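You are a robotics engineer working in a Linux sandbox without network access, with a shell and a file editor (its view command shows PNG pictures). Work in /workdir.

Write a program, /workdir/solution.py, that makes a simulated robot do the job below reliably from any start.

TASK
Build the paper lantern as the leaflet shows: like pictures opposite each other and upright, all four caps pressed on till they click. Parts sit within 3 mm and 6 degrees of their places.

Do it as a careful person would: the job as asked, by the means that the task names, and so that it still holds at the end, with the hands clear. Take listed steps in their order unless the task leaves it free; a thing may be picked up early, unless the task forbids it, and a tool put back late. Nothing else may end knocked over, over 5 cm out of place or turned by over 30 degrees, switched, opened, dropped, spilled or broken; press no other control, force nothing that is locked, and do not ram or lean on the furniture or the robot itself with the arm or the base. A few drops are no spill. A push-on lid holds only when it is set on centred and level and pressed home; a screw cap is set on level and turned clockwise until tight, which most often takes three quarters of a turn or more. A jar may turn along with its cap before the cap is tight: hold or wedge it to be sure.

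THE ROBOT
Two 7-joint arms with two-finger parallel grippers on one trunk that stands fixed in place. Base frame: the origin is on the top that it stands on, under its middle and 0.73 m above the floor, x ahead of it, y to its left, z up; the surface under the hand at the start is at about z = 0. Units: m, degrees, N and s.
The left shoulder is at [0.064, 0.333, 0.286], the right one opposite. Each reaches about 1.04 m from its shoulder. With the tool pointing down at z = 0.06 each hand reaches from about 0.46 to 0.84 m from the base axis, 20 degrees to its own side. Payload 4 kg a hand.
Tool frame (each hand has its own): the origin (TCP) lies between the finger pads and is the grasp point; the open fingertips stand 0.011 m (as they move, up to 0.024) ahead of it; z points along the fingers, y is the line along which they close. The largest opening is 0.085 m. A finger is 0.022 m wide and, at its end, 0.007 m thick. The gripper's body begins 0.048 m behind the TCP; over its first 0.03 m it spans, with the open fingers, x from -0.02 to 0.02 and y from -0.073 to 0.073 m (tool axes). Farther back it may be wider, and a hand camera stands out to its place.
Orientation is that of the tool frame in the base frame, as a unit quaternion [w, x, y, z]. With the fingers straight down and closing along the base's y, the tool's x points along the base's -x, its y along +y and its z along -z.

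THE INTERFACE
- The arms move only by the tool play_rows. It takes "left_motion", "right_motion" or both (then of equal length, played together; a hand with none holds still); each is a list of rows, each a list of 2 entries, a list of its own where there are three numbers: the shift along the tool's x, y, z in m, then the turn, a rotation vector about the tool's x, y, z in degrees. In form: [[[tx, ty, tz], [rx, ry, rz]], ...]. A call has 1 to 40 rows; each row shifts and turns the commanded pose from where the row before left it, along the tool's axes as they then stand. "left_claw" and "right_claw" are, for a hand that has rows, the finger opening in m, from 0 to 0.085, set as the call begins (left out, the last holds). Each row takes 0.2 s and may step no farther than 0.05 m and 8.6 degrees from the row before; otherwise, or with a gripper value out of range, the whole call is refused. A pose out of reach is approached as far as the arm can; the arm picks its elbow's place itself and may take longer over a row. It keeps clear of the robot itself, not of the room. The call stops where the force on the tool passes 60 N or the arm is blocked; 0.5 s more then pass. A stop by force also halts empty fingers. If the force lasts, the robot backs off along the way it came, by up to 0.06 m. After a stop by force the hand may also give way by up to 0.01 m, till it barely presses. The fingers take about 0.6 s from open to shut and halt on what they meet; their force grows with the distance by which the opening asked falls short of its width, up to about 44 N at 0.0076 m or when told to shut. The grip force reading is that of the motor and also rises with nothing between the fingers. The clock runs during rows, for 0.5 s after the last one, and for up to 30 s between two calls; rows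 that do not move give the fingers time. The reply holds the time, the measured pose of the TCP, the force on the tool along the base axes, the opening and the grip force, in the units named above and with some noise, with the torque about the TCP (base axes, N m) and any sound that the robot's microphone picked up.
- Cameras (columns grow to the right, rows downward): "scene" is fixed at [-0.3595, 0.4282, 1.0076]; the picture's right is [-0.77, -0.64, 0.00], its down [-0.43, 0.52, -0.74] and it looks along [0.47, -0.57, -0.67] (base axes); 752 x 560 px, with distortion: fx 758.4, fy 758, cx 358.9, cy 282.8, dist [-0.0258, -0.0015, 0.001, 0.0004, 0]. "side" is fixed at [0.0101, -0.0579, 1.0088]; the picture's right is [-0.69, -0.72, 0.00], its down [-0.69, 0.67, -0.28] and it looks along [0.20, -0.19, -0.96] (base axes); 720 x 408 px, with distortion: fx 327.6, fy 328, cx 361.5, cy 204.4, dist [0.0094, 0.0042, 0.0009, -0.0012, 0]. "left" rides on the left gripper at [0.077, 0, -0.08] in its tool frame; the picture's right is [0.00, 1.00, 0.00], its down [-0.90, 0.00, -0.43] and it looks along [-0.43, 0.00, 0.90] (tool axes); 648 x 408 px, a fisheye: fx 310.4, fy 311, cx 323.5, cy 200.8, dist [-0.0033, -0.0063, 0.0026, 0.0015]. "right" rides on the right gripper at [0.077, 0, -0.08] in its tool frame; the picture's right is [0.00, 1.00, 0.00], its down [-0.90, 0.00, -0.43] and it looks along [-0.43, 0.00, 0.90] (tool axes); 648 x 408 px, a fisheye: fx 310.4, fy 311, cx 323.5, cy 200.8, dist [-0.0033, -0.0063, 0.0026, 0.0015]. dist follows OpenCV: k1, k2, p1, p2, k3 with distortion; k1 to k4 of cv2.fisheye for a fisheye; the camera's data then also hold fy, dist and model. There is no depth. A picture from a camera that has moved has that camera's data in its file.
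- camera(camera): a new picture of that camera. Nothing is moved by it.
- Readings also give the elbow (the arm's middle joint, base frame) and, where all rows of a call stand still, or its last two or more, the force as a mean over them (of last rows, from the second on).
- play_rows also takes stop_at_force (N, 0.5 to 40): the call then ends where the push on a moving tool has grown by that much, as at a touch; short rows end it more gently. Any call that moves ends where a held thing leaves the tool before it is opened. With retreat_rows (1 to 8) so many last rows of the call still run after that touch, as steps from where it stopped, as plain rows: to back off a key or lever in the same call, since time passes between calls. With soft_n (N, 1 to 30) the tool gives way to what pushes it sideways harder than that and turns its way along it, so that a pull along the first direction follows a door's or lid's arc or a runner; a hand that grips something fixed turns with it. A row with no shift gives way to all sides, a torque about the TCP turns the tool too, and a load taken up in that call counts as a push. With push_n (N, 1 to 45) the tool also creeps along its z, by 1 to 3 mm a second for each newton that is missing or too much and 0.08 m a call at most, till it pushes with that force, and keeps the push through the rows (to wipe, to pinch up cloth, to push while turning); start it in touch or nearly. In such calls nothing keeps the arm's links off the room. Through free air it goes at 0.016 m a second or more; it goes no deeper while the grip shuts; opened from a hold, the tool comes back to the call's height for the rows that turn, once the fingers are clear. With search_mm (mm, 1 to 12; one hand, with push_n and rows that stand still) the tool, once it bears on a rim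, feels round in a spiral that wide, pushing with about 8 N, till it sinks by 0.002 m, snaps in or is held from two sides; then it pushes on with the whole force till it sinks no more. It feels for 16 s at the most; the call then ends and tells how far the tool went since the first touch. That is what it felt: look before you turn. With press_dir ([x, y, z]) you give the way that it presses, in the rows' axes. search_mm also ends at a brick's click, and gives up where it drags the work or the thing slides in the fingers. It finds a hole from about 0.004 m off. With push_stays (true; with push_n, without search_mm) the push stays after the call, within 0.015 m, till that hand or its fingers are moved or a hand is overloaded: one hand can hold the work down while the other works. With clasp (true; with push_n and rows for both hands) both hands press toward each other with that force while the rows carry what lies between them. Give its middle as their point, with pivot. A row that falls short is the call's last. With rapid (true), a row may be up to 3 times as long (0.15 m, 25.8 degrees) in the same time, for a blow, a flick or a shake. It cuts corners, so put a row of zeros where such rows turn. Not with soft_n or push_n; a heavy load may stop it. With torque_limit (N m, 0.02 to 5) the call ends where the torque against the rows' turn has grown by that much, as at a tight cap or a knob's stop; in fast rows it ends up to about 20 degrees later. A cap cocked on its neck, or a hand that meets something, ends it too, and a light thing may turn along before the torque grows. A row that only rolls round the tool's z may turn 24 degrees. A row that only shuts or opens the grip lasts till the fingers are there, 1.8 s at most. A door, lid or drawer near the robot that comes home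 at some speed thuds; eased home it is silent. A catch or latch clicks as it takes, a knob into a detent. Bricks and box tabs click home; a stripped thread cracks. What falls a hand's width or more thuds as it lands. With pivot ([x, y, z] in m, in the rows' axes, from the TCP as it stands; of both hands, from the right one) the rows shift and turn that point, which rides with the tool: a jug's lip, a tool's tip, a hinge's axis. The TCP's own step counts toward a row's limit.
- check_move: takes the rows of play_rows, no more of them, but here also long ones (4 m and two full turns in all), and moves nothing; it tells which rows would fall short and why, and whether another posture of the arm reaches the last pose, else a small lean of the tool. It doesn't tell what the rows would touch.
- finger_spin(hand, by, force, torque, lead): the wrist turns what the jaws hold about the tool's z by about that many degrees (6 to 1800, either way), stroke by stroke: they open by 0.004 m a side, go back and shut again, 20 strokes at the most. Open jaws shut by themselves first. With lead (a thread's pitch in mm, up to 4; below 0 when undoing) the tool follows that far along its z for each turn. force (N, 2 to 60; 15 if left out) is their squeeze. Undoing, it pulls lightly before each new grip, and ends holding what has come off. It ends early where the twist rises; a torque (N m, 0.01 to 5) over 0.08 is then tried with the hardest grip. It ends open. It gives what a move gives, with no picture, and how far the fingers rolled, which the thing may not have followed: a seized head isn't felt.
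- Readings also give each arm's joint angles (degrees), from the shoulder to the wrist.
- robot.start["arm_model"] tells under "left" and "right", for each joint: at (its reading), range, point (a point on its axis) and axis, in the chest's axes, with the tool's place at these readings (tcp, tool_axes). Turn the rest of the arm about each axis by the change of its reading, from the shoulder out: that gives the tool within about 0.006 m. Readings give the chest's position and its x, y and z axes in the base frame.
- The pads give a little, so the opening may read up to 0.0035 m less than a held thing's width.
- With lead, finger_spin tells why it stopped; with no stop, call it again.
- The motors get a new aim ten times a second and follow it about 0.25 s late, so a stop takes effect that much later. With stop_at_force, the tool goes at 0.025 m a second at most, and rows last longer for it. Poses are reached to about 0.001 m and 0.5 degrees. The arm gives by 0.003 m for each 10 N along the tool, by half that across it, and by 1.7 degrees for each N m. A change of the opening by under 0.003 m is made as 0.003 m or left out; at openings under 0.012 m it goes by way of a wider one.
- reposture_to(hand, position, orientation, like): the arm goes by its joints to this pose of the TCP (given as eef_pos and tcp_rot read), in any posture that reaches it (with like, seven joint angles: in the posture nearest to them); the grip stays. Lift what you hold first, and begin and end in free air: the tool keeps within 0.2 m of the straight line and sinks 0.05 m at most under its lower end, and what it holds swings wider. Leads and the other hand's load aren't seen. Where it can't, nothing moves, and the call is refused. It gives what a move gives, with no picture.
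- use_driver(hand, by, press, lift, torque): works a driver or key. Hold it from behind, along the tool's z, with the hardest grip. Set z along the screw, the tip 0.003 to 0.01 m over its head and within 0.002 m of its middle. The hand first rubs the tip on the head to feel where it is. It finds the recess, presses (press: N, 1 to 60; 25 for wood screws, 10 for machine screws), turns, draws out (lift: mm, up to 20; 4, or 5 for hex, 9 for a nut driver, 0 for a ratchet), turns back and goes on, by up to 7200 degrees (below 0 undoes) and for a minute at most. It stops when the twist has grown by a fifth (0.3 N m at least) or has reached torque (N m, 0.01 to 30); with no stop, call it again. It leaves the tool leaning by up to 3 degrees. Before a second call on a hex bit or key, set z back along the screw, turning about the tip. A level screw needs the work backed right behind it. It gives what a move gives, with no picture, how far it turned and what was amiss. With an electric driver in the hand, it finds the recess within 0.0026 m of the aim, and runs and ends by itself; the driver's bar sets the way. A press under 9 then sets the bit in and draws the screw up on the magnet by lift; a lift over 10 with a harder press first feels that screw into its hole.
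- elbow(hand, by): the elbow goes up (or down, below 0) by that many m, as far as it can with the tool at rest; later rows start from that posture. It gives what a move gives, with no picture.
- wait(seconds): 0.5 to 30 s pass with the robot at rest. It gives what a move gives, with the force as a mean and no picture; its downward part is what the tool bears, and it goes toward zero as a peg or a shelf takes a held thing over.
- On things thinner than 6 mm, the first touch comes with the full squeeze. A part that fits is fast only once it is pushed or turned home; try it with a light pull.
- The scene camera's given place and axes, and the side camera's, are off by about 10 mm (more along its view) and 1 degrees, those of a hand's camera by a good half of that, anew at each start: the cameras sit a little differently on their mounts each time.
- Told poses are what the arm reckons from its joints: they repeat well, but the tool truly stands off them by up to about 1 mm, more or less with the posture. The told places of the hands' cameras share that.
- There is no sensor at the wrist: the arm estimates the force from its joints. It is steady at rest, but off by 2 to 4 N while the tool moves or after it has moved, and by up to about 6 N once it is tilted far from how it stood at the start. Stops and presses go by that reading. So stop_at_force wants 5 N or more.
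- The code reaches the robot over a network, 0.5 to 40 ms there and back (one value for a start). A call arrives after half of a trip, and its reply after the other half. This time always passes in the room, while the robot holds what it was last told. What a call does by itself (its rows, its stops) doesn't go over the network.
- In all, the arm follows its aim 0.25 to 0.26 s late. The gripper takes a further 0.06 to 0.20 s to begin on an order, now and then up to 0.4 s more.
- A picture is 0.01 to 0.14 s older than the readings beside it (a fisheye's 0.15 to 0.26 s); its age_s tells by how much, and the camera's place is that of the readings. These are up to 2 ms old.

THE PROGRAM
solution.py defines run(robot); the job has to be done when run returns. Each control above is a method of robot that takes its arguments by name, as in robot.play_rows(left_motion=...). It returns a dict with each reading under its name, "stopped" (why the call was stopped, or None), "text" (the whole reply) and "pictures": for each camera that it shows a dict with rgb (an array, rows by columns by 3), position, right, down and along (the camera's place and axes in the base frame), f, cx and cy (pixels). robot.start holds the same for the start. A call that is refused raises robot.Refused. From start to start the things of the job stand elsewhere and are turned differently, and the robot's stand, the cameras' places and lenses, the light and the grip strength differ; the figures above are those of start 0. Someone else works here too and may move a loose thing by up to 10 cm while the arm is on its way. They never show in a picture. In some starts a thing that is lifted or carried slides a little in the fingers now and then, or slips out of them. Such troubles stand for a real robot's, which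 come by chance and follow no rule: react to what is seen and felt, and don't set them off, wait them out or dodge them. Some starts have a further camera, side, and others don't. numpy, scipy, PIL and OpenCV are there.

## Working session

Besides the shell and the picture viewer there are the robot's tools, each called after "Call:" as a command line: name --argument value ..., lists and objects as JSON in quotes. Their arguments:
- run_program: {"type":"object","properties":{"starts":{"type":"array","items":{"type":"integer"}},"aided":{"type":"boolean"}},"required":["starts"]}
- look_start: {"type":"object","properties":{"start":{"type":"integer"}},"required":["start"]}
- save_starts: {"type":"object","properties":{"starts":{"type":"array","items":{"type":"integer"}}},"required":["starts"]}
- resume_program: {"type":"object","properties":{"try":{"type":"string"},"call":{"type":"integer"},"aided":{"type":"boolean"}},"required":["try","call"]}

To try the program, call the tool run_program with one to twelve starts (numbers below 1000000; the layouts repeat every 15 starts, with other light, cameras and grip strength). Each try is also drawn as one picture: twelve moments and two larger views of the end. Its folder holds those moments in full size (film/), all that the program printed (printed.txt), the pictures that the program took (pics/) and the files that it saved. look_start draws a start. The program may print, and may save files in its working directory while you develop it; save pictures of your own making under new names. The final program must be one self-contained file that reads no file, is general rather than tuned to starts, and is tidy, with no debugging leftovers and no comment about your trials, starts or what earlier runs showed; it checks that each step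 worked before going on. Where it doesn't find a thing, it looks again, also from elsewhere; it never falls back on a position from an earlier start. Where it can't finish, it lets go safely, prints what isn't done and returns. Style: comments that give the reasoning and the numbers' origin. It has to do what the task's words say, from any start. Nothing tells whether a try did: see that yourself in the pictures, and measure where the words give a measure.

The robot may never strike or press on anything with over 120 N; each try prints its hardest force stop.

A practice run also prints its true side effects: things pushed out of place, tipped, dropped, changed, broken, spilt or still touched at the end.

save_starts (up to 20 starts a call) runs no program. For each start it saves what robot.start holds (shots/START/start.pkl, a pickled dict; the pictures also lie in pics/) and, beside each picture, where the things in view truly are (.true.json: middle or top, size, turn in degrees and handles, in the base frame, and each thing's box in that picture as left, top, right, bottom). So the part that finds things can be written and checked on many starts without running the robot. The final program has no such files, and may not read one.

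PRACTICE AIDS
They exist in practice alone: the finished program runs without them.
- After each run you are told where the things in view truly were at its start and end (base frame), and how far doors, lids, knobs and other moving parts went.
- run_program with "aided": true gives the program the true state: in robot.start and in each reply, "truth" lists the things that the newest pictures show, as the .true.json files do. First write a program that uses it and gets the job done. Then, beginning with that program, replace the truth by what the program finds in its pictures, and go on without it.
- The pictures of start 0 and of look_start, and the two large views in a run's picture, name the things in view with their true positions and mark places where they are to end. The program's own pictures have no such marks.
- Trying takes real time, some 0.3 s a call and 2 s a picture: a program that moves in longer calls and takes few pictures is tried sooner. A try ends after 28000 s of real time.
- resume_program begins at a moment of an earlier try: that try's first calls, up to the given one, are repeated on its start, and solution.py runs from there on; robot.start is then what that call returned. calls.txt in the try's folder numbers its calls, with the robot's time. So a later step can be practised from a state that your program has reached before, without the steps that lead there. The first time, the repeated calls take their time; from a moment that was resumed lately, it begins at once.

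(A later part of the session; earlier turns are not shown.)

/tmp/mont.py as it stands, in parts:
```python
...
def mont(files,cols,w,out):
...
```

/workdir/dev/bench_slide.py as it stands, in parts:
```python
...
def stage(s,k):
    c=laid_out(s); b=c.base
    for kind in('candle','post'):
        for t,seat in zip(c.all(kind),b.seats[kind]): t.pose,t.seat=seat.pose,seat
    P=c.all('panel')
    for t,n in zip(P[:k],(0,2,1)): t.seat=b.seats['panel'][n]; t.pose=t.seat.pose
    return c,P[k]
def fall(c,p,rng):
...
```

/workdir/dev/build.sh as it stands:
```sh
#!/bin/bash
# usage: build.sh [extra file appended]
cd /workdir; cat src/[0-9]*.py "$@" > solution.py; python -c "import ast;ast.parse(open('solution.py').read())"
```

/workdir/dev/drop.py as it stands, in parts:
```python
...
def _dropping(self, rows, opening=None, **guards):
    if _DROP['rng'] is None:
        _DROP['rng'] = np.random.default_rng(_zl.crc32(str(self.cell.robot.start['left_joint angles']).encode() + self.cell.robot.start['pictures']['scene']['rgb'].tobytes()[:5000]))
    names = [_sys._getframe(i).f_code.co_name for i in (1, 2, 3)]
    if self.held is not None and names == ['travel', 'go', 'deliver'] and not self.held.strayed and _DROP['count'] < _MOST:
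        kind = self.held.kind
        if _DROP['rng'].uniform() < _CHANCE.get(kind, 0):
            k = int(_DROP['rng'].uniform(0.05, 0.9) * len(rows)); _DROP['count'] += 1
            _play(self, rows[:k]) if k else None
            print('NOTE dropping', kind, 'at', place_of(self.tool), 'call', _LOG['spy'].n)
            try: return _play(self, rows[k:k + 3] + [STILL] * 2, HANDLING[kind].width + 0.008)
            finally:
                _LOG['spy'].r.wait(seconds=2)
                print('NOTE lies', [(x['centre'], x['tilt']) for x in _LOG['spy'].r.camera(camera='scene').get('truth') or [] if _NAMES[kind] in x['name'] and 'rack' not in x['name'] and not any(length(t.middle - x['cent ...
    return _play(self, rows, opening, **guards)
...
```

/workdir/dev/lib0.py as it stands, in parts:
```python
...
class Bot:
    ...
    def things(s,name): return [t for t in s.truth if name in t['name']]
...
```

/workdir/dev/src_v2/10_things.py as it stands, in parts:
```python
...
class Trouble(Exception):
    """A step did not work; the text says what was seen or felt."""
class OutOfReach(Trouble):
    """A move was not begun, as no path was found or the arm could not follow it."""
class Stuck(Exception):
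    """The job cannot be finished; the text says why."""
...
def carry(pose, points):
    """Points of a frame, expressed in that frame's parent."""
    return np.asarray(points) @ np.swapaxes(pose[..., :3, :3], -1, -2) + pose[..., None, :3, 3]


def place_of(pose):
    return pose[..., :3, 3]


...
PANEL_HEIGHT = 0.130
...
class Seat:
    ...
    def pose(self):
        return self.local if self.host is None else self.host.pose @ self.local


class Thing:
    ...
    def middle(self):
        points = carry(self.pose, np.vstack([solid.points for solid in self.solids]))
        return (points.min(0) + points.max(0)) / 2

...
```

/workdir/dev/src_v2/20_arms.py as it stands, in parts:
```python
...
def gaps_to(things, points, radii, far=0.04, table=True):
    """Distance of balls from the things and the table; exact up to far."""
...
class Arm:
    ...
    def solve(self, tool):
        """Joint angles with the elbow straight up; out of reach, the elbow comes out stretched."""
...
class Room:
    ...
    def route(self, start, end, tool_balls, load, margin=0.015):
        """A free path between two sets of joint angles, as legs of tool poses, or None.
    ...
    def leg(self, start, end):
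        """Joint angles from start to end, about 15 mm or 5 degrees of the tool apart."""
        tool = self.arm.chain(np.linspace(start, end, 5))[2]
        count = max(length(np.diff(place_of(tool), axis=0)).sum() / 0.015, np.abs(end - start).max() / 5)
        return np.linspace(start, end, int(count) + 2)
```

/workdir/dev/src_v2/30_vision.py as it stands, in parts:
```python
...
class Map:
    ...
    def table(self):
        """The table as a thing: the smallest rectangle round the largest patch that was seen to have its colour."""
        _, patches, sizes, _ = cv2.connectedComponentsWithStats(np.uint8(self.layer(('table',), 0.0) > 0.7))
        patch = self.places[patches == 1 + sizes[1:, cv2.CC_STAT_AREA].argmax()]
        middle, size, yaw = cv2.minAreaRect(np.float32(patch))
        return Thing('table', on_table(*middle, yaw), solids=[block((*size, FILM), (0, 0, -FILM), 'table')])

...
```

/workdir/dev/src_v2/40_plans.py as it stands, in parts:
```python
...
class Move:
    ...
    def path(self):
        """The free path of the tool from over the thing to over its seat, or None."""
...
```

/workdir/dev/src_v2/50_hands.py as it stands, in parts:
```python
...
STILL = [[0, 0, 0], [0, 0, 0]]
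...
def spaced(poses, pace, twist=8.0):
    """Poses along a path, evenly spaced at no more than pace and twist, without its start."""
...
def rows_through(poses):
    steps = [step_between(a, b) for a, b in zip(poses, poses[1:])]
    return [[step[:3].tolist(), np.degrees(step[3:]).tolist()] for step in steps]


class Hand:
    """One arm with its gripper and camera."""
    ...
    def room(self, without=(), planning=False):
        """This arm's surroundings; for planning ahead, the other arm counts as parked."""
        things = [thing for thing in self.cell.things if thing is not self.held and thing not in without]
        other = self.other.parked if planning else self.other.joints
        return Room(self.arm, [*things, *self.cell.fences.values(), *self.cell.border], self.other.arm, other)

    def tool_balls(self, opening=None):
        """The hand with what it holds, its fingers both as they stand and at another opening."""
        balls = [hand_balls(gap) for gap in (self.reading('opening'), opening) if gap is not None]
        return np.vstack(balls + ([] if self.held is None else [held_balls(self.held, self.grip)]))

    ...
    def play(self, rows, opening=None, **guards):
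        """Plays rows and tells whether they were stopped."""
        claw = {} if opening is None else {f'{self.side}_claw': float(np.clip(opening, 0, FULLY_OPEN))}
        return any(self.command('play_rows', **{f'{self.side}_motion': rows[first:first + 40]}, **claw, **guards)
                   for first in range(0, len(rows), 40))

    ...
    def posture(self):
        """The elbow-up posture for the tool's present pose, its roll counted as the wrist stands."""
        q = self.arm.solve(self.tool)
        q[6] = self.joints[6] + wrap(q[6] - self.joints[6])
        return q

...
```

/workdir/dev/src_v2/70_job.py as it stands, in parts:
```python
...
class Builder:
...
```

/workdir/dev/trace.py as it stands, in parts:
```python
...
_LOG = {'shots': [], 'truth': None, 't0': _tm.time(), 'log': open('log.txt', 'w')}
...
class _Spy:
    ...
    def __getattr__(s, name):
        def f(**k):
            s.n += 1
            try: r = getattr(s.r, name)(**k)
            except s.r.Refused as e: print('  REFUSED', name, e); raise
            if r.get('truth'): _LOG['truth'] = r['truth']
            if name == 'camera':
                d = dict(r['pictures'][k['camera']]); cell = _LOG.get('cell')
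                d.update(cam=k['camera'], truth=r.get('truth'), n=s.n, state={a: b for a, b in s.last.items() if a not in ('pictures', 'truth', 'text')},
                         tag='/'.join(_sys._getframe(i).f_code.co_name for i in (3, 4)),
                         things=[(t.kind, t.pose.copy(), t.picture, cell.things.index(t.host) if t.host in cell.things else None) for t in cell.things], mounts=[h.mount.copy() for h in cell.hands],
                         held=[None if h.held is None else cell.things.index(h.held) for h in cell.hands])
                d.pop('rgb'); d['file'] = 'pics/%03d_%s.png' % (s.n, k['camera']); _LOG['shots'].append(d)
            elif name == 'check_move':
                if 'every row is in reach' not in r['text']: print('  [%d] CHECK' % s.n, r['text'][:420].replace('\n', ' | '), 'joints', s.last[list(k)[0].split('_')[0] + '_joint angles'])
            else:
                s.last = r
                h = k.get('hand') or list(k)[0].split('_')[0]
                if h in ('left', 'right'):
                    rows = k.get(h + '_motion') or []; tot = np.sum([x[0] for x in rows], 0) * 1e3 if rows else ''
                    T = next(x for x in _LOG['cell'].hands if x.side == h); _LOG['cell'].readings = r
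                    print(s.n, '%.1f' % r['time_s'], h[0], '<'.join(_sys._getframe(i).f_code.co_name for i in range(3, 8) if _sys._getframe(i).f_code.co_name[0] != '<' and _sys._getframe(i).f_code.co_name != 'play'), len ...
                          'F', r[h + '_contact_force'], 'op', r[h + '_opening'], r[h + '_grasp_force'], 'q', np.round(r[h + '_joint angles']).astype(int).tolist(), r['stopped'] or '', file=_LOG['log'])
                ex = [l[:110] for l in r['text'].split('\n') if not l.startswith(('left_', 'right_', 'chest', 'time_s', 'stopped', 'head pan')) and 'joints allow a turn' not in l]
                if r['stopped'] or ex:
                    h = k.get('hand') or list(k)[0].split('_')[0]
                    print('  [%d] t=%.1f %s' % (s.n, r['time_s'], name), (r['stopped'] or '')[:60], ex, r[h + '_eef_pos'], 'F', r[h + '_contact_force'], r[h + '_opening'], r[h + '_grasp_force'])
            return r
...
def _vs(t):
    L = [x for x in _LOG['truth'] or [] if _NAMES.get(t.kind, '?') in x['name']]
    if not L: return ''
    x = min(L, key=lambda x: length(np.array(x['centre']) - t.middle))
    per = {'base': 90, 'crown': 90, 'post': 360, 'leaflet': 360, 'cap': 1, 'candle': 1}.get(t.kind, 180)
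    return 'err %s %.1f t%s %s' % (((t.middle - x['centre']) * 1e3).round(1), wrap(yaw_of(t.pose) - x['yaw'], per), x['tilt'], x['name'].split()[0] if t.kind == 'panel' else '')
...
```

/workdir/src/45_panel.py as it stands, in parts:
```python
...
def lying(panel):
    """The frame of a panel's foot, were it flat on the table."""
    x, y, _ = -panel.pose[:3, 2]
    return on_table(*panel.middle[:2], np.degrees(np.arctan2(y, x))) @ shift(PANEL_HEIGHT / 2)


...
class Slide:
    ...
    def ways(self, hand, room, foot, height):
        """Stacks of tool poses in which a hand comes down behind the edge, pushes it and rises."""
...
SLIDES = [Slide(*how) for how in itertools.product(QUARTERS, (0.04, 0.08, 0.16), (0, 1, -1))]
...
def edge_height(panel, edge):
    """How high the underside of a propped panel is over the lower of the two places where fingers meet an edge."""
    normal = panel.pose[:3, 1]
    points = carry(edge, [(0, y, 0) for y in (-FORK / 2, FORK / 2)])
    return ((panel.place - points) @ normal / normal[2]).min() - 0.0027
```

```bash
cd /workdir && for r in 024_start3 026_start61 032_start2000 032_start2001; do echo == $r; ls runs/$r runs/$r/film | tr '\n' ' '; echo; grep -n "left the tool\|END.*panel\|Cannot\|Going on" runs/$r/printed.txt | cut -c1-220; done; cat dev/mont.py
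```

```text
== 024_start3
runs/024_start3: calls.txt film film.png log.txt pics printed.txt shots.pkl solution.py  runs/024_start3/film: 00_0s.png 01_22s.png 02_40s.png 03_63s.png 04_89s.png 05_107s.png 06_132s.png 07_154s.png 08_196s.png 09_236s.png 10_281s.png 11_309s.png 
60:  [197] t=300.3 play_rows stopped in row 3 (right hand): the held thing left the tool; [] [0.5394, -0.0947, 0.0426] F [1.8, 1.8, -0.6] 0.0 25.7
61:Cannot finish: the right hand was stopped: stopped in row 3 (right hand): the held thing left the tool; the commanded pose is now the measured one
69:END toadstool panel [0.535, -0.154, 0.003] -4.0 90
70:END fir panel [0.467, -0.297, 0.071] 57.0 0
71:END toadstool panel [0.392, -0.248, 0.071] 57.0 0
72:END fir panel [0.43, -0.272, 0.071] 57.0 0
== 026_start61
runs/026_start61: calls.txt film film.png log.txt pics printed.txt shots.pkl solution.py  runs/026_start61/film: 00_0s.png 01_32s.png 02_56s.png 03_94s.png 04_130s.png 05_160s.png 06_224s.png 07_282s.png 08_356s.png 09_445s.png 10_552s.png 11_645s.png 
87:  [422] t=583.6 play_rows stopped in row 14 (right hand): the held thing left the tool ['heard: thud'] [0.2625, -0.0605, 0.3216] F [1.4, 3.3, 1.6] 0.0 30.0
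88:Going on after this: the panel slipped out of the right hand
103:Cannot finish: neither arm can bring the panel to its place
111:END toadstool panel [0.272, -0.015, 0.015] -164.0 78
112:END fir panel [0.252, 0.139, 0.071] -90.0 0
113:END toadstool panel [0.295, -0.218, 0.091] -162.0 0
114:END fir panel [0.297, 0.139, 0.071] -90.0 0
== 032_start2000
runs/032_start2000: calls.txt film film.png log.txt pics printed.txt shots.pkl solution.py  runs/032_start2000/film: 00_0s.png 01_30s.png 02_54s.png 03_87s.png 04_117s.png 05_160s.png 06_219s.png 07_273s.png 08_340s.png 09_428s.png 10_535s.png 11_604s.png 
78:  [408] t=515.9 play_rows stopped in row 12 (right hand): the held thing left the tool ['heard: thud'] [0.2916, 0.2622, 0.3304] F [-0.1, 0.6, -0.7] 0.0 29.5
79:Going on after this: the panel slipped out of the right hand
93:Cannot finish: neither arm can bring the panel to its place
101:END toadstool panel [0.384, 0.292, 0.091] -160.0 0
102:END fir panel [0.198, 0.045, 0.071] 64.0 0
103:END toadstool panel [0.213, 0.231, 0.02] 147.0 90
104:END fir panel [0.157, 0.064, 0.071] 64.0 0
== 032_start2001
runs/032_start2001: calls.txt film film.png log.txt pics printed.txt shots.pkl solution.py  runs/032_start2001/film: 00_0s.png 01_29s.png 02_63s.png 03_97s.png 04_131s.png 05_205s.png 06_254s.png 07_358s.png 08_447s.png 09_553s.png 10_756s.png 11_762s.png 
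52:  [235] t=338.4 play_rows stopped in row 9 (right hand): the held thing left the tool; ['heard: thud'] [0.4277, 0.0505, 0.2331] F [0.1, -1.7, 0.9] 0.0 35.7
53:Going on after this: the post slipped out of the right hand
124:  [514] t=695.6 play_rows stopped in row 14 (right hand): the held thing left the tool ['heard: thud'] [0.4863, -0.1395, 0.3139] F [-1.0, -0.9, 0.4] 0.0 35.2
125:Going on after this: the panel slipped out of the right hand
139:Cannot finish: neither arm can bring the panel to its place
147:END toadstool panel [0.556, -0.099, 0.014] 146.0 79
148:END fir panel [0.549, -0.288, 0.071] 86.0 0
149:END toadstool panel [0.37, 0.034, 0.091] -167.0 0
150:END fir panel [0.504, -0.285, 0.071] 86.0 0
import cv2,numpy as np,sys
def mont(files,cols,w,out):
    ims=[]
    for f in files:
        im=cv2.imread(f) if isinstance(f,str) else f
        h=int(round(w*im.shape[0]/im.shape[1])); ims.append(cv2.resize(im,(w,h),interpolation=cv2.INTER_AREA))
    H=max(i.shape[0] for i in ims)
    ims=[np.vstack([i,np.zeros((H-i.shape[0],w,3),np.uint8)]) for i in ims]
    while len(ims)%cols: ims.append(np.zeros_like(ims[0]))
    cv2.imwrite(out,np.vstack([np.hstack(ims[i:i+cols]) for i in range(0,len(ims),cols)]))
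```

```bash
cd /workdir && python - <<'E'
import sys,glob,os; sys.path.insert(0,'dev')
from mont import mont
F=[]
for r in '026_start61 032_start2000 032_start2001'.split():
    P=sorted([f for f in glob.glob(f'runs/{r}/pics/*.png') if 'scene' not in f and 'side' not in f],key=lambda f:int(os.path.basename(f).split('_')[0]))
    F+=P[-4:-1]
mont(F,3,540,'/tmp/m.png')
E
```

```text
(no output)
```

View /tmp/m.png

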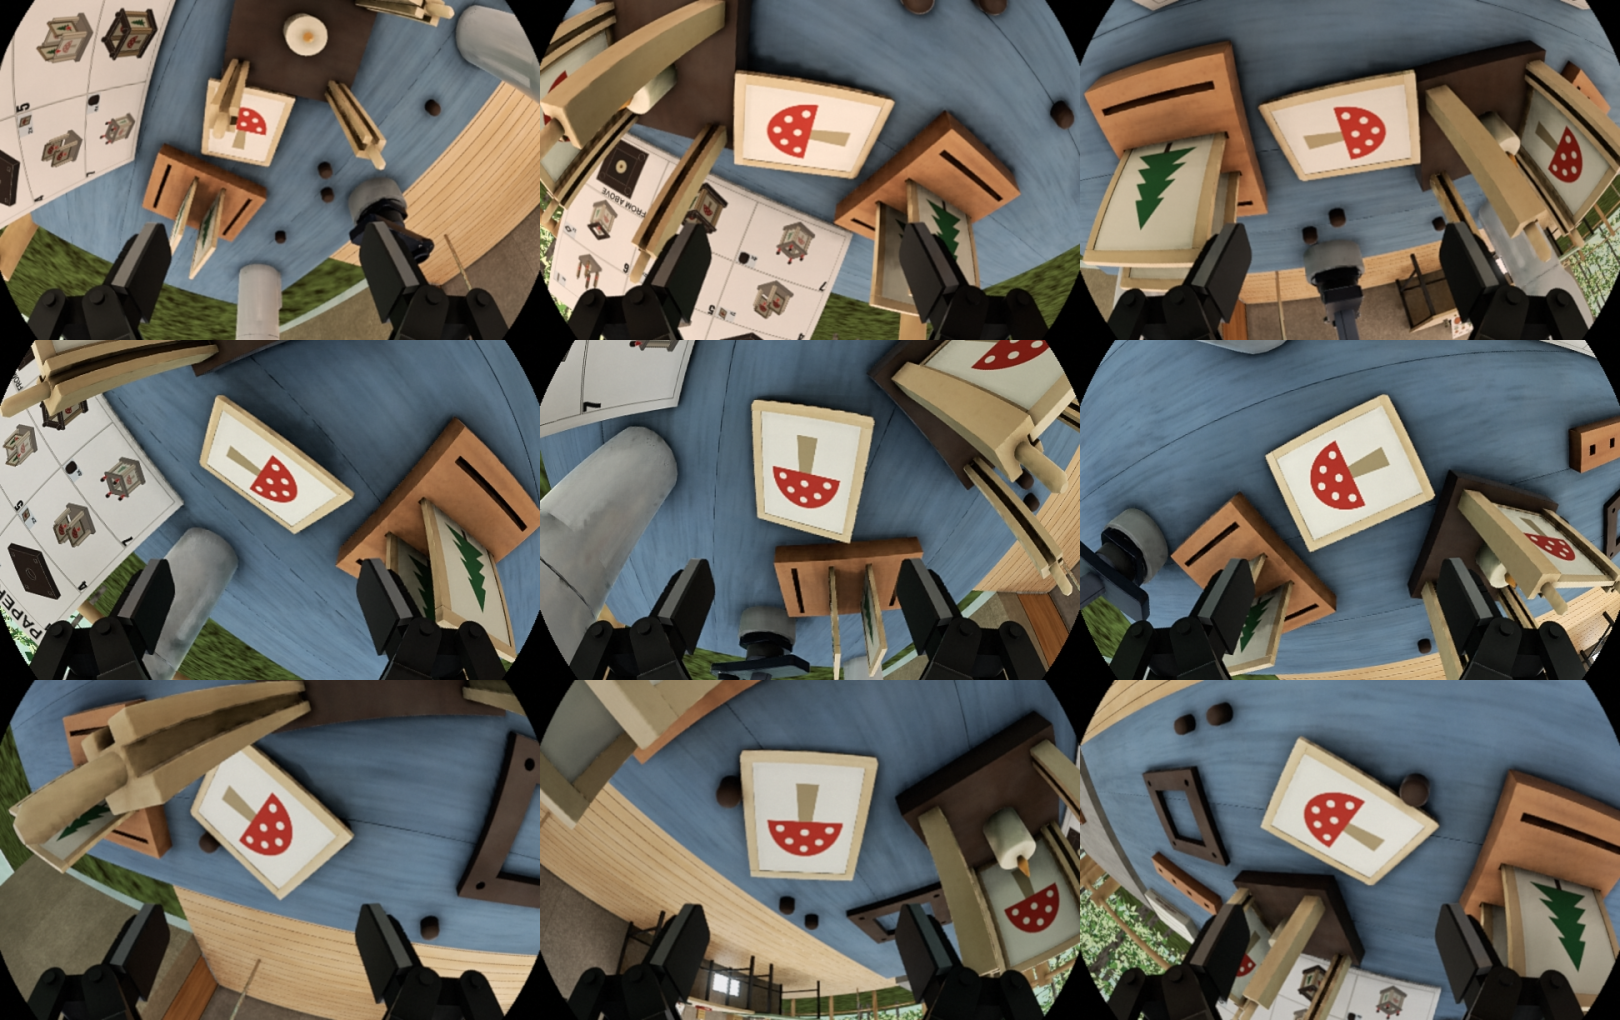

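```bash
cd /workdir && dev/build.sh && cat > /tmp/d1.py <<'E'
import sys; sys.path.insert(0,'dev')
from bench_slide import *
rng=np.random.default_rng(1)
for s in range(15):
  for n in range(2):
    c,p=stage(s,n%4); t=fall(c,p,rng)
    hands=c.hands; rooms, start = [hand.room([p], planning=True) for hand in hands], lying(p)
    body = np.array([(x, y, 0.003) for x in np.linspace(-PANEL_HEIGHT, 0, 9) for y in np.linspace(-0.052, 0.052, 8)])
    props = [thing for thing in rooms[0].things if gaps_to([thing], carry(start, body), 0, table=False).min() < -0.0025]
    others = [thing for thing in rooms[0].things if thing not in props]
    out=''; t0=time.time()
    for slide in SLIDES:
        swept = carry(start @ slide.motion, body)
        gaps, borne = gaps_to(others, swept, 0, table=False).min(1), (gaps_to(props, swept, 0, table=False) < 0).sum(1)
        if gaps.min() < min(gaps[0], 0.008) - 0.002: out+='g'; continue
        if borne.max() > borne[0] + 1: out+='b'; continue
        height=max(0.002, edge_height(p, start @ slide.edge) + 0.001)
        w=[len(slide.ways(hand, room, start, height)) for hand, room in zip(hands, rooms)]
        out+='+' if any(w) else 'h'
    print(s,'t%2d'%t,p.middle[:2],' '.join(out[i:i+9] for i in range(0,36,9)),[x.kind for x in props],'%.1f'%(time.time()-t0))
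E
OPENBLAS_NUM_THREADS=1 python /tmp/d1.py
```

```text
0 t19 [ 0.365 -0.062] ggggggggg bbbbgbbgb ggggggggg bbbbbbbgb ['panel rack', 'base'] 0.1
0 t24 [ 0.136 -0.173] ghhgggggg hhhgghggg hbhhbhgbh bbbbbbbgb ['base'] 0.2
1 t24 [0.347 0.222] bbbbbbbbb bbbgggggg +++++++++ hhhhhhhhh ['panel rack'] 0.3
1 t15 [ 0.172 -0.005] hhhhghggh ggggggggg ggggggggg ggggggggg ['cap'] 0.2
2 t19 [0.246 0.034] +++++++++ hhhgghggh ggggggggg hh+hhghhg ['panel rack'] 0.4
2 t19 [0.242 0.033] +++++++++ hhhgghggh bbbgggggg hh+hhhhhg ['panel rack'] 0.5
3 t24 [ 0.551 -0.32 ] ggggggggg gbggbggbg hhhhhhhhh hhhhhhhhh ['panel rack'] 0.2
3 t13 [ 0.527 -0.164] bbbbbbbbb hhhhhhhgh ggggggggg ggggggggg ['panel rack'] 0.2
4 t22 [ 0.253 -0.111] hhhhhhhhh hhhhhhhhh +++h+hhhh hhhhhhhhh ['cap'] 0.8
4 t24 [0.273 0.056] bbggbgggg ggggggggg ++++++++g hbhhghhgh ['panel rack'] 0.3
5 t18 [0.3   0.185] bgbbgbggb ggggggggg ggggggggg bbbbbbbbg ['base'] 0.1
5 t15 [0.325 0.044] +++gg+gg+ hgggggggg bbbbggggg bhbbhbbhb ['panel rack'] 0.2
6 t13 [ 0.48  -0.145] ggggggggg +gghgghgg bbbbbbbbb hgggggggg ['panel rack'] 0.2
6 t15 [ 0.501 -0.133] gghgggggg ggggggggg ggggggggg ggggggggg [] 0.1
7 t16 [0.307 0.178] +gggggggg ggggggggg ggggggggg ggggggggg ['panel rack', 'cap', 'cap'] 0.1
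7 t15 [0.312 0.153] hhhhhhhhh +++hhhhhh ++++++hhh hhhhhhhhh ['cap'] 0.7
8 t14 [ 0.347 -0.106] ggggggggg bb+bbhbgh ggbgggggg hh+ghgggg ['panel rack'] 0.2
8 t19 [ 0.338 -0.089] ggggggggg bbbbbbbgb gbggggggg hghhgghgg ['panel rack'] 0.2
9 t 0 [ 0.532 -0.219] ggggggggg ggggggggg hghhghhgh hghhghhgh [] 0.2
9 t14 [ 0.543 -0.2  ] bbbbbbbbb ggggggggg ggggggggg hhhhhhhhh ['base'] 0.2
10 t12 [ 0.367 -0.023] ++++hhhhh hhhhhhhhh hhhhhhhhh hhhhhhhhh [] 0.8
10 t18 [0.139 0.198] hghhgbhgb hhhhhhhhh +gbhgbhgb ggggggggg ['panel rack'] 0.2
11 t17 [ 0.666 -0.405] ++++++h+h bbbbgbggb ggggggggg hhhhhhhhh ['panel rack'] 0.2
11 t20 [ 0.484 -0.198] bbbbbbbbg bbbbgbggg ggggggggg hhghggggg ['base'] 0.1
12 t 0 [ 0.314 -0.174] ggggggggg hhggggggg ggggggggg ggggggggg [] 0.1
12 t22 [ 0.236 -0.113] hhhhhhhhg bbbbgbbgb ggggggggg ++++ggggg ['panel rack'] 0.2
13 t10 [ 0.602 -0.05 ] +++g+gg+g hghhghhgh ggggggggg ggggggggg ['cap'] 0.2
13 t21 [ 0.419 -0.353] ++b+hbggg hhhhhhhhh hhhhhhhhh bbbbbbbbb ['panel rack'] 0.2
14 t13 [ 0.309 -0.154] +++++++++ hhhhhhhhh ++h++hhhh hhhhhhhhh [] 0.6
14 t15 [ 0.628 -0.016] hhhhhhhhh ggggggggg bbbbbbbbb bbbbggggg ['base', 'cap'] 0.2
```

```bash
cd /workdir && cat > dev/drop4.py <<'E'


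# ===== development: where do panels come to lie? =====
_D = {'rng': None, 'n': 0}
_play = Hand.play
_travel = Hand.travel
def _dropping(self, target, opening=None):
    if self.held is None or self.held.kind != 'panel' or self.held.strayed: return _travel(self, target, opening)
    if _D['rng'] is None: _D['rng'] = np.random.default_rng(int(self.cell.robot.start['pictures']['scene']['rgb'].sum()))
    legs = self.room().route(self.posture(), self.arm.solve(target), self.tool_balls(opening), self.held)
    if legs is None: raise OutOfReach('no path')
    legs[0][0], legs[-1][-1] = self.tool, target
    rows = [row for leg in legs for row in rows_through([leg[0], *spaced(leg, 0.03)]) + [STILL]]
    k = int(_D['rng'].uniform(0.05, 1) * len(rows))
    self.play(rows[:k]) if k else None
    print('NOTE dropping at row', k, 'of', len(rows), place_of(self.tool), 'call', _LOG['spy'].n)
    try: self.play(rows[k:k + 3] + [STILL] * 2, 0.013)
    finally: _LOG['spy'].r.wait(seconds=2)
Hand.travel = _dropping
_choose2 = Builder.choose
def _skip(self, parts, seats):
    try: return _choose2(self, parts, seats)
    except Stuck as e:
        p = next(p for p in parts if p.strayed)
        c = self.cell
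        print('NOTE lies', p.middle, 'up', p.pose[2, :3], _vs(p), 'call', _LOG['spy'].n)
        _pk.dump(dict(things=[(t.kind, t.pose, t.picture, c.things.index(t.host) if t.host in c.things else None) for t in c.things], n=c.things.index(p), table=(c.table.pose, c.table.solids[0].half), call=_LOG['spy'].n), open('fall%d.pkl' % _D['n'], 'wb')); _D['n'] += 1
        p.picture = 'gone'
        raise Trouble('skipped')
Builder.choose = _skip
Builder.shove = lambda *a: False
_undone = Builder.undone
def _some(self):
    L = [s for s in _undone(self) if s[1] and 'crown' not in s[0] and 'cap' not in s[0]]
    if not L and _sys._getframe(1).f_code.co_name == 'build': raise Stuck('done')
    return L
Builder.undone = _some
E
mv src/45_panel.py dev/45_panel_A.py && dev/build.sh dev/trace.py dev/drop4.py
```

```text
(no output)
```

Call:
run_program --starts '[3000,3001,3002,3003,3004,3005,3006,3007]' --aided true

```text
start 3000: the program ran to its end; ended at 1952 s after 1341 calls; force stops 0; side effects: none; picture: runs/057_start3000/film.png
truly, at the start (base frame, m): lantern base middle [0.272, -0.188, 0.013], turned -66.0 degrees; battery candle middle [0.03, -0.193, 0.036], turned 2.0 degrees; grooved post middle [0.342, -0.397, 0.095], turned -106.0 degrees; grooved post middle [0.329, -0.445, 0.095], turned -16.0 degrees; grooved post middle [0.315, -0.493, 0.095], turned -106.0 degrees; grooved post middle [0.301, -0.541, 0.095], turned 164.0 degrees; toadstool panel middle [0.201, 0.03, 0.071], turned -92.0 degrees; fir panel middle [0.246, 0.029, 0.071], turned -92.0 degrees; toadstool panel middle [0.336, 0.026, 0.071], turned -92.0 degrees; fir panel middle [0.291, 0.027, 0.071], turned -92.0 degrees; crown frame middle [0.061, -0.575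, 0.006], turned -9.0 degrees; post cap middle [0.059, -0.069, 0.011], turned -114.0 degrees; post cap middle [0.028, -0.255, 0.011], turned 112.0 degrees; post cap middle [0.17, -0.352, 0.011], turned 143.0 degrees; post cap middle [0.141, -0.434, 0.011], turned -18.0 degrees; panel rack middle [0.266, 0.028, 0.014], turned -92.0 degrees
truly, at the end (base frame, m): lantern base middle [0.272, -0.188, 0.013], turned -66.0 degrees; battery candle middle [0.272, -0.189, 0.052], turned 27.0 degrees; grooved post middle [0.243, -0.265, 0.097], turned 25.0 degrees; grooved post middle [0.195, -0.159, 0.097], turned -66.0 degrees; grooved post middle [0.349, -0.217, 0.097], turned 114.0 degrees; grooved post middle [0.301, -0.111, 0.097], turned -156.0 degrees; toadstool panel middle [0.297, -0.24, 0.091], turned -156.0 degrees; fir panel middle [0.001, -0.221, 0.015], turned -47.0 degrees; toadstool panel middle [0.249, -0.136, 0.091], turned 24.0 degrees; fir panel middle [0.192, -0.06, 0.024], turned 26.0 degrees; crown frame middle [0.061, -0.575, 0.006], turned -9.0 degrees; post cap middle [0.059, -0.069, 0.011], turned -114.0 degrees; post cap middle [0.027, -0.255, 0.011], turned 112.0 degrees; post cap middle [0.17, -0.352, 0.011], turned 143.0 degrees; post cap middle [0.141, -0.434, 0.011], turned -18.0 degrees

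start 3001: the program ran to its end; ended at 2323 s after 1659 calls; force stops 0; side effects: none; picture: runs/057_start3001/film.png
truly, at the start (base frame, m): lantern base middle [0.276, -0.162, 0.013], turned -162.0 degrees; battery candle middle [0.104, -0.151, 0.036], turned -104.0 degrees; grooved post middle [0.331, -0.324, 0.095], turned -106.0 degrees; grooved post middle [0.317, -0.372, 0.095], turned -16.0 degrees; grooved post middle [0.303, -0.42, 0.095], turned -106.0 degrees; grooved post middle [0.289, -0.468, 0.095], turned 164.0 degrees; toadstool panel middle [0.206, 0.139, 0.071], turned -90.0 degrees; fir panel middle [0.251, 0.139, 0.071], turned -90.0 degrees; toadstool panel middle [0.341, 0.139, 0.071], turned -90.0 degrees; fir panel middle [0.296, 0.139, 0.071], turned -90.0 degrees; crown frame middle [0.094, -0.49, 0.006], turned 14.0 degrees; post cap middle [0.126, -0.009, 0.011], turned -177.0 degrees; post cap middle [0.099, 0.167, 0.011], turned 59.0 degrees; post cap middle [0.09, 0.031, 0.011], turned -101.0 degrees; post cap middle [0.049, -0.189, 0.011], turned -118.0 degrees; paper lantern leaflet middle [0.515, -0.074, 0.133], turned -86.0 degrees
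truly, at the end (base frame, m): lantern base middle [0.276, -0.162, 0.013], turned -162.0 degrees; battery candle middle [0.277, -0.163, 0.052], turned -88.0 degrees; grooved post middle [0.203, -0.125, 0.097], turned -73.0 degrees; grooved post middle [0.238, -0.235, 0.097], turned 18.0 degrees; grooved post middle [0.35, -0.2, 0.097], turned 108.0 degrees; grooved post middle [0.314, -0.089, 0.097], turned -163.0 degrees; toadstool panel middle [0.331, 0.002, 0.018], turned -128.0 degrees; fir panel middle [0.332, -0.144, 0.091], turned -72.0 degrees; toadstool panel middle [0.347, 0.143, 0.031], turned -93.0 degrees; fir panel middle [0.039, -0.629, 0.009], turned 79.0 degrees; crown frame middle [0.094, -0.49, 0.006], turned 14.0 degrees; post cap middle [0.126, -0.009, 0.011], turned -177.0 degrees; post cap middle [0.099, 0.167, 0.011], turned 59.0 degrees; post cap middle [0.09, 0.031, 0.011], turned -101.0 degrees; post cap middle [0.049, -0.189, 0.011], turned -118.0 degrees

start 3002: the program ran to its end; ended at 1528 s after 1150 calls; force stops 0; side effects: none; picture: runs/057_start3002/film.png
truly, at the start (base frame, m): lantern base middle [0.348, 0.228, 0.013], turned 96.0 degrees; battery candle middle [0.283, 0.047, 0.036], turned 121.0 degrees; grooved post middle [0.385, 0.414, 0.095], turned 47.0 degrees; grooved post middle [0.419, 0.451, 0.095], turned 137.0 degrees; grooved post middle [0.453, 0.488, 0.095], turned 47.0 degrees; grooved post middle [0.487, 0.524, 0.095], turned -43.0 degrees; toadstool panel middle [0.211, 0.09, 0.071], turned 53.0 degrees; fir panel middle [0.175, 0.117, 0.071], turned 53.0 degrees; toadstool panel middle [0.104, 0.172, 0.071], turned 53.0 degrees; fir panel middle [0.14, 0.145, 0.071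], turned 53.0 degrees; crown frame middle [0.712, 0.42, 0.006], turned -63.0 degrees; post cap middle [0.566, 0.173, 0.011], turned 19.0 degrees; post cap middle [0.456, 0.119, 0.011], turned 53.0 degrees; post cap middle [0.443, 0.371, 0.011], turned -121.0 degrees; post cap middle [0.632, 0.243, 0.011], turned -62.0 degrees; paper lantern leaflet middle [0.262, 0.535, 0.133], turned 37.0 degrees
truly, at the end (base frame, m): lantern base middle [0.348, 0.228, 0.013], turned 96.0 degrees; battery candle middle [0.349, 0.229, 0.052], turned 127.0 degrees; grooved post middle [0.412, 0.176, 0.097], turned 96.0 degrees; grooved post middle [0.297, 0.165, 0.097], turned 6.0 degrees; grooved post middle [0.284, 0.279, 0.097], turned -84.0 degrees; grooved post middle [0.4, 0.292, 0.097], turned -174.0 degrees; toadstool panel middle [0.239, 0.214, 0.03], turned -31.0 degrees; fir panel middle [0.192, 0.277, 0.012], turned -29.0 degrees; toadstool panel middle [0.151, -0.013, 0.003], turned 53.0 degrees; fir panel middle [0.145, 0.225, 0.033], turned 72.0 degrees; crown frame middle [0.712, 0.42, 0.006], turned -63.0 degrees; post cap middle [0.566, 0.173, 0.011], turned 19.0 degrees; post cap middle [0.456, 0.119, 0.011], turned 53.0 degrees; post cap middle [0.443, 0.371, 0.011], turned -121.0 degrees; post cap middle [0.632, 0.243, 0.011], turned -62.0 degrees; paper lantern leaflet middle [0.262, 0.535, 0.133], turned 37.0 degrees

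start 3003: the program ran to its end; ended at 855 s after 685 calls; force stops 0; side effects: none; picture: runs/057_start3003/film.png
truly, at the start (base frame, m): lantern base middle [0.468, 0.016, 0.013], turned 157.0 degrees; battery candle middle [0.621, -0.165, 0.036], turned -122.0 degrees; grooved post middle [0.37, 0.16, 0.095], turned 90.0 degrees; grooved post middle [0.37, 0.21, 0.095], turned -180.0 degrees; grooved post middle [0.37, 0.26, 0.095], turned 90.0 degrees; grooved post middle [0.37, 0.31, 0.095], turned 0.0 degrees; toadstool panel middle [0.506, -0.322, 0.071], turned 57.0 degrees; fir panel middle [0.468, -0.297, 0.071], turned 57.0 degrees; toadstool panel middle [0.393, -0.249, 0.071], turned 57.0 degrees; fir panel middle [0.431, -0.273, 0.071], turned 57.0 degrees; crown frame middle [0.51, 0.35, 0.006], turned 96.0 degrees; post cap middle [0.639, 0.172, 0.011], turned 50.0 degrees; post cap middle [0.618, -0.009, 0.011], turned 107.0 degrees; post cap middle [0.409, -0.129, 0.011], turned -164.0 degrees; post cap middle [0.636, 0.055, 0.011], turned 165.0 degrees; panel rack middle [0.451, -0.286, 0.014], turned 57.0 degrees
truly, at the end (base frame, m): lantern base middle [0.468, 0.016, 0.013], turned 157.0 degrees; battery candle middle [0.469, 0.016, 0.052], turned -86.0 degrees; grooved post middle [0.497, -0.061, 0.097], turned 67.0 degrees; grooved post middle [0.438, 0.092, 0.097], turned -113.0 degrees; grooved post middle [0.544, 0.046, 0.097], turned 156.0 degrees; grooved post middle [0.391, -0.014, 0.097], turned -23.0 degrees; toadstool panel middle [0.617, -0.152, 0.003], turned 63.0 degrees; fir panel middle [0.551, -0.127, 0.008], turned 124.0 degrees; toadstool panel middle [0.521, -0.007, 0.091], turned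 66.0 degrees; fir panel middle [0.491, 0.07, 0.091], turned 156.0 degrees; crown frame middle [0.51, 0.35, 0.006], turned 96.0 degrees; post cap middle [0.639, 0.172, 0.011], turned 50.0 degrees; post cap middle [0.618, -0.009, 0.011], turned 107.0 degrees; post cap middle [0.409, -0.129, 0.011], turned -164.0 degrees; post cap middle [0.636, 0.055, 0.011], turned 165.0 degrees

start 3004: the program ran to its end; ended at 1018 s after 749 calls; force stops 0; side effects: none; picture: runs/057_start3004/film.png
truly, at the start (base frame, m): lantern base middle [0.105, -0.169, 0.013], turned -96.0 degrees; battery candle middle [-0.049, -0.154, 0.036], turned 4.0 degrees; grooved post middle [0.178, -0.407, 0.095], turned -61.0 degrees; grooved post middle [0.202, -0.451, 0.095], turned 29.0 degrees; grooved post middle [0.226, -0.495, 0.095], turned -61.0 degrees; grooved post middle [0.25, -0.538, 0.095], turned -151.0 degrees; toadstool panel middle [0.098, 0.025, 0.071], turned -92.0 degrees; fir panel middle [0.143, 0.023, 0.071], turned -92.0 degrees; toadstool panel middle [0.233, 0.02, 0.071], turned -92.0 degrees; fir panel middle [0.188, 0.022, 0.071], turned -92.0 degrees; crown frame middle [0.032, -0.529, 0.006], turned 106.0 degrees; post cap middle [-0.027, -0.314, 0.011], turned -84.0 degrees; post cap middle [0.26, -0.26, 0.011], turned 152.0 degrees; post cap middle [0.247, -0.119, 0.011], turned 151.0 degrees; post cap middle [-0.107, -0.333, 0.011], turned -5.0 degrees; paper lantern leaflet middle [0.407, -0.204, 0.133], turned -90.0 degrees
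truly, at the end (base frame, m): lantern base middle [0.105, -0.169, 0.013], turned -96.0 degrees; battery candle middle [0.104, -0.169, 0.052], turned 27.0 degrees; grooved post middle [0.041, -0.22, 0.097], turned -6.0 degrees; grooved post middle [0.169, -0.118, 0.097], turned 175.0 degrees; grooved post middle [0.157, -0.233, 0.097], turned 84.0 degrees; grooved post middle [0.053, -0.105, 0.097], turned -95.0 degrees; toadstool panel middle [-0.023, -0.203, 0.017], turned 167.0 degrees; fir panel middle [0.099, -0.227, 0.091], turned -6.0 degrees; toadstool panel middle [0.163, -0.176, 0.091], turned -96.0 degrees; fir panel middle [0.314, 0.15, 0.003], turned 49.0 degrees; crown frame middle [0.032, -0.529, 0.006], turned 106.0 degrees; post cap middle [-0.027, -0.314, 0.011], turned -84.0 degrees; post cap middle [0.26, -0.26, 0.011], turned 152.0 degrees; post cap middle [0.247, -0.119, 0.011], turned 151.0 degrees; post cap middle [-0.107, -0.333, 0.011], turned -5.0 degrees

start 3005: the program crashed; ended at 2207 s after 1659 calls; force stops 0; side effects: none; picture: runs/057_start3005/film.png
truly, at the start (base frame, m): lantern base middle [0.403, 0.237, 0.013], turned -160.0 degrees; battery candle middle [0.371, -0.004, 0.036], turned -135.0 degrees; grooved post middle [0.453, 0.424, 0.095], turned 49.0 degrees; grooved post middle [0.487, 0.462, 0.095], turned 139.0 degrees; grooved post middle [0.52, 0.499, 0.095], turned 49.0 degrees; grooved post middle [0.553, 0.537, 0.095], turned -41.0 degrees; toadstool panel middle [0.242, 0.024, 0.071], turned 64.0 degrees; fir panel middle [0.201, 0.044, 0.071], turned 64.0 degrees; toadstool panel middle [0.12, 0.083, 0.071], turned 64.0 degrees; fir panel middle [0.16, 0.063, 0.071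], turned 64.0 degrees; crown frame middle [0.689, 0.441, 0.006], turned -24.0 degrees; post cap middle [0.221, 0.211, 0.011], turned -88.0 degrees; post cap middle [0.452, 0.093, 0.011], turned 66.0 degrees; post cap middle [0.507, 0.322, 0.011], turned -109.0 degrees; post cap middle [0.468, 0.043, 0.011], turned -26.0 degrees; post rack middle [0.503, 0.48, 0.012], turned 49.0 degrees
truly, at the end (base frame, m): lantern base middle [0.403, 0.237, 0.013], turned -160.0 degrees; battery candle middle [0.404, 0.237, 0.052], turned -115.0 degrees; grooved post middle [0.48, 0.196, 0.097], turned 110.0 degrees; grooved post middle [0.437, 0.317, 0.097], turned -160.0 degrees; grooved post middle [0.37, 0.157, 0.097], turned 20.0 degrees; grooved post middle [0.327, 0.278, 0.097], turned -70.0 degrees; toadstool panel middle [0.424, 0.176, 0.091], turned -161.0 degrees; fir panel middle [0.44, 0.255, 0.17], turned 128.0 degrees; toadstool panel middle [0.382, 0.298, 0.091], turned 20.0 degrees; fir panel middle [0.161, 0.063, 0.071], turned 64.0 degrees; crown frame middle [0.689, 0.441, 0.006], turned -24.0 degrees; post cap middle [0.221, 0.211, 0.011], turned -88.0 degrees; post cap middle [0.452, 0.093, 0.011], turned 66.0 degrees; post cap middle [0.507, 0.322, 0.011], turned -109.0 degrees; post cap middle [0.468, 0.043, 0.011], turned -26.0 degrees; panel rack middle [0.181, 0.053, 0.014], turned 64.0 degrees
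                                                                                                                                                                                                                                                                                                                                                                                                                                                                                                                                                                                                                                                                                                                                                                                                                                                                                                                                                                                                                        
Traceback (most recent call last):
  File "solution.py", line 2421, in run
    try: _run(_LOG['spy'])
         ~~~~^^^^^^^^^^^^^
  File "solution.py", line 2336, in run
    amiss = builder.build()
  File "solution.py", line 1989, in build
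    self.recover()
    ~~~~~~~~~~~~^^
  File "solution.py", line 2311, in recover
    cell.review(cell.lost[0][0].place if cell.doubted is None else cell.doubted)
    ~~~~~~~~~~~^^^^^^^^^^^^^^^^^^^^^^^^^^^^^^^^^^^^^^^^^^^^^^^^^^^^^^^^^^^^^^^^^
  File "solution.py", line 1840, in review
    self.find_lost(views, SWEEPS)
    ~~~~~~~~~~~~~~^^^^^^^^^^^^^^^
  File "solution.py", line 1847, in find_lost
    if self.find(group, views, sweeps):
       ~~~~~~~~~^^^^^^^^^^^^^^^^^^^^^^
  File "solution.py", line 1876, in find
    if found := score > 0.25 and self.has_room(thing) and self.confirm(group, least):
                                                          ~~~~~~~~~~~~^^^^^^^^^^^^^^
  File "solution.py", line 1940, in confirm
    self.take_seat(thing)
    ~~~~~~~~~~~~~~^^^^^^^
  File "solution.py", line 1630, in take_seat
    if part.seat in self.base.seats.get(part.kind, ()):
                    ^^^^^^^^^
  File "solution.py", line 1601, in base
    return self.all('base')[0]
           ~~~~~~~~~~~~~~~~^^^
IndexError: list index out of range

start 3006: the program ran to its end; ended at 1311 s after 896 calls; force stops 0; side effects: none; picture: runs/057_start3006/film.png
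truly, at the start (base frame, m): lantern base middle [0.384, -0.021, 0.013], turned 14.0 degrees; battery candle middle [0.523, 0.038, 0.036], turned -4.0 degrees; grooved post middle [0.327, 0.203, 0.095], turned 71.0 degrees; grooved post middle [0.343, 0.25, 0.095], turned 161.0 degrees; grooved post middle [0.36, 0.297, 0.095], turned 71.0 degrees; grooved post middle [0.376, 0.344, 0.095], turned -19.0 degrees; toadstool panel middle [0.599, -0.292, 0.071], turned 85.0 degrees; fir panel middle [0.554, -0.288, 0.071], turned 85.0 degrees; toadstool panel middle [0.464, -0.28, 0.071], turned 85.0 degrees; fir panel middle [0.509, -0.284, 0.071], turned 85.0 degrees; crown frame middle [0.525, 0.17, 0.006], turned -89.0 degrees; post cap middle [0.657, 0.088, 0.011], turned 124.0 degrees; post cap middle [0.56, -0.032, 0.011], turned 48.0 degrees; post cap middle [0.66, 0.025, 0.011], turned 83.0 degrees; post cap middle [0.593, -0.158, 0.011], turned 120.0 degrees; panel rack middle [0.533, -0.287, 0.014], turned 85.0 degrees
truly, at the end (base frame, m): lantern base middle [0.384, -0.021, 0.013], turned 14.0 degrees; battery candle middle [0.383, -0.022, 0.052], turned -19.0 degrees; grooved post middle [0.454, -0.064, 0.097], turned 104.0 degrees; grooved post middle [0.427, 0.049, 0.097], turned -166.0 degrees; grooved post middle [0.341, -0.091, 0.097], turned 14.0 degrees; grooved post middle [0.314, 0.022, 0.097], turned -77.0 degrees; toadstool panel middle [0.512, 0.005, 0.018], turned 141.0 degrees; fir panel middle [0.562, -0.064, 0.02], turned -32.0 degrees; toadstool panel middle [0.335, -0.228, 0.003], turned 92.0 degrees; fir panel middle [0.501, -0.284, 0.071], turned 85.0 degrees; crown frame middle [0.525, 0.17, 0.006], turned -89.0 degrees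; post cap middle [0.657, 0.088, 0.011], turned 124.0 degrees; post cap middle [0.563, -0.033, 0.011], turned 43.0 degrees; post cap middle [0.66, 0.025, 0.011], turned 83.0 degrees; post cap middle [0.593, -0.158, 0.011], turned 120.0 degrees

start 3007: the program ran to its end; ended at 1222 s after 857 calls; force stops 0; side effects: none; picture: runs/057_start3007/film.png
truly, at the start (base frame, m): lantern base middle [0.194, 0.023, 0.013], turned -86.0 degrees; battery candle middle [0.1, 0.238, 0.036], turned 103.0 degrees; grooved post middle [0.273, -0.106, 0.095], turned -104.0 degrees; grooved post middle [0.262, -0.154, 0.095], turned -14.0 degrees; grooved post middle [0.25, -0.203, 0.095], turned -104.0 degrees; grooved post middle [0.238, -0.251, 0.095], turned 166.0 degrees; toadstool panel middle [0.211, 0.319, 0.071], turned -98.0 degrees; fir panel middle [0.256, 0.313, 0.071], turned -98.0 degrees; toadstool panel middle [0.345, 0.3, 0.071], turned -98.0 degrees; fir panel middle [0.3, 0.306, 0.071], turned -98.0 degrees; crown frame middle [0.062, -0.174, 0.006], turned -9.0 degrees; post cap middle [0.313, -0.04, 0.011], turned -19.0 degrees; post cap middle [0.302, 0.195, 0.011], turned -24.0 degrees; post cap middle [0.251, 0.175, 0.011], turned -55.0 degrees; post cap middle [0.356, -0.234, 0.011], turned 75.0 degrees; paper lantern leaflet middle [0.501, -0.015, 0.133], turned -89.0 degrees
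truly, at the end (base frame, m): lantern base middle [0.194, 0.023, 0.013], turned -86.0 degrees; battery candle middle [0.195, 0.022, 0.052], turned 107.0 degrees; grooved post middle [0.132, 0.077, 0.097], turned -86.0 degrees; grooved post middle [0.255, -0.031, 0.097], turned 94.0 degrees; grooved post middle [0.14, -0.039, 0.097], turned 4.0 degrees; grooved post middle [0.248, 0.084, 0.097], turned -177.0 degrees; toadstool panel middle [0.088, 0.185, 0.003], turned -151.0 degrees; fir panel middle [0.138, 0.176, 0.008], turned -12.0 degrees; toadstool panel middle [0.334, 0.132, 0.003], turned -85.0 degrees; fir panel middle [0.241, -0.19, 0.027], turned 91.0 degrees; crown frame middle [0.062, -0.174, 0.006], turned -9.0 degrees; post cap middle [0.313, -0.04, 0.011], turned -19.0 degrees; post cap middle [0.302, 0.195, 0.011], turned -24.0 degrees; post cap middle [0.251, 0.175, 0.011], turned -55.0 degrees; post cap middle [0.356, -0.234, 0.011], turned 75.0 degrees
```

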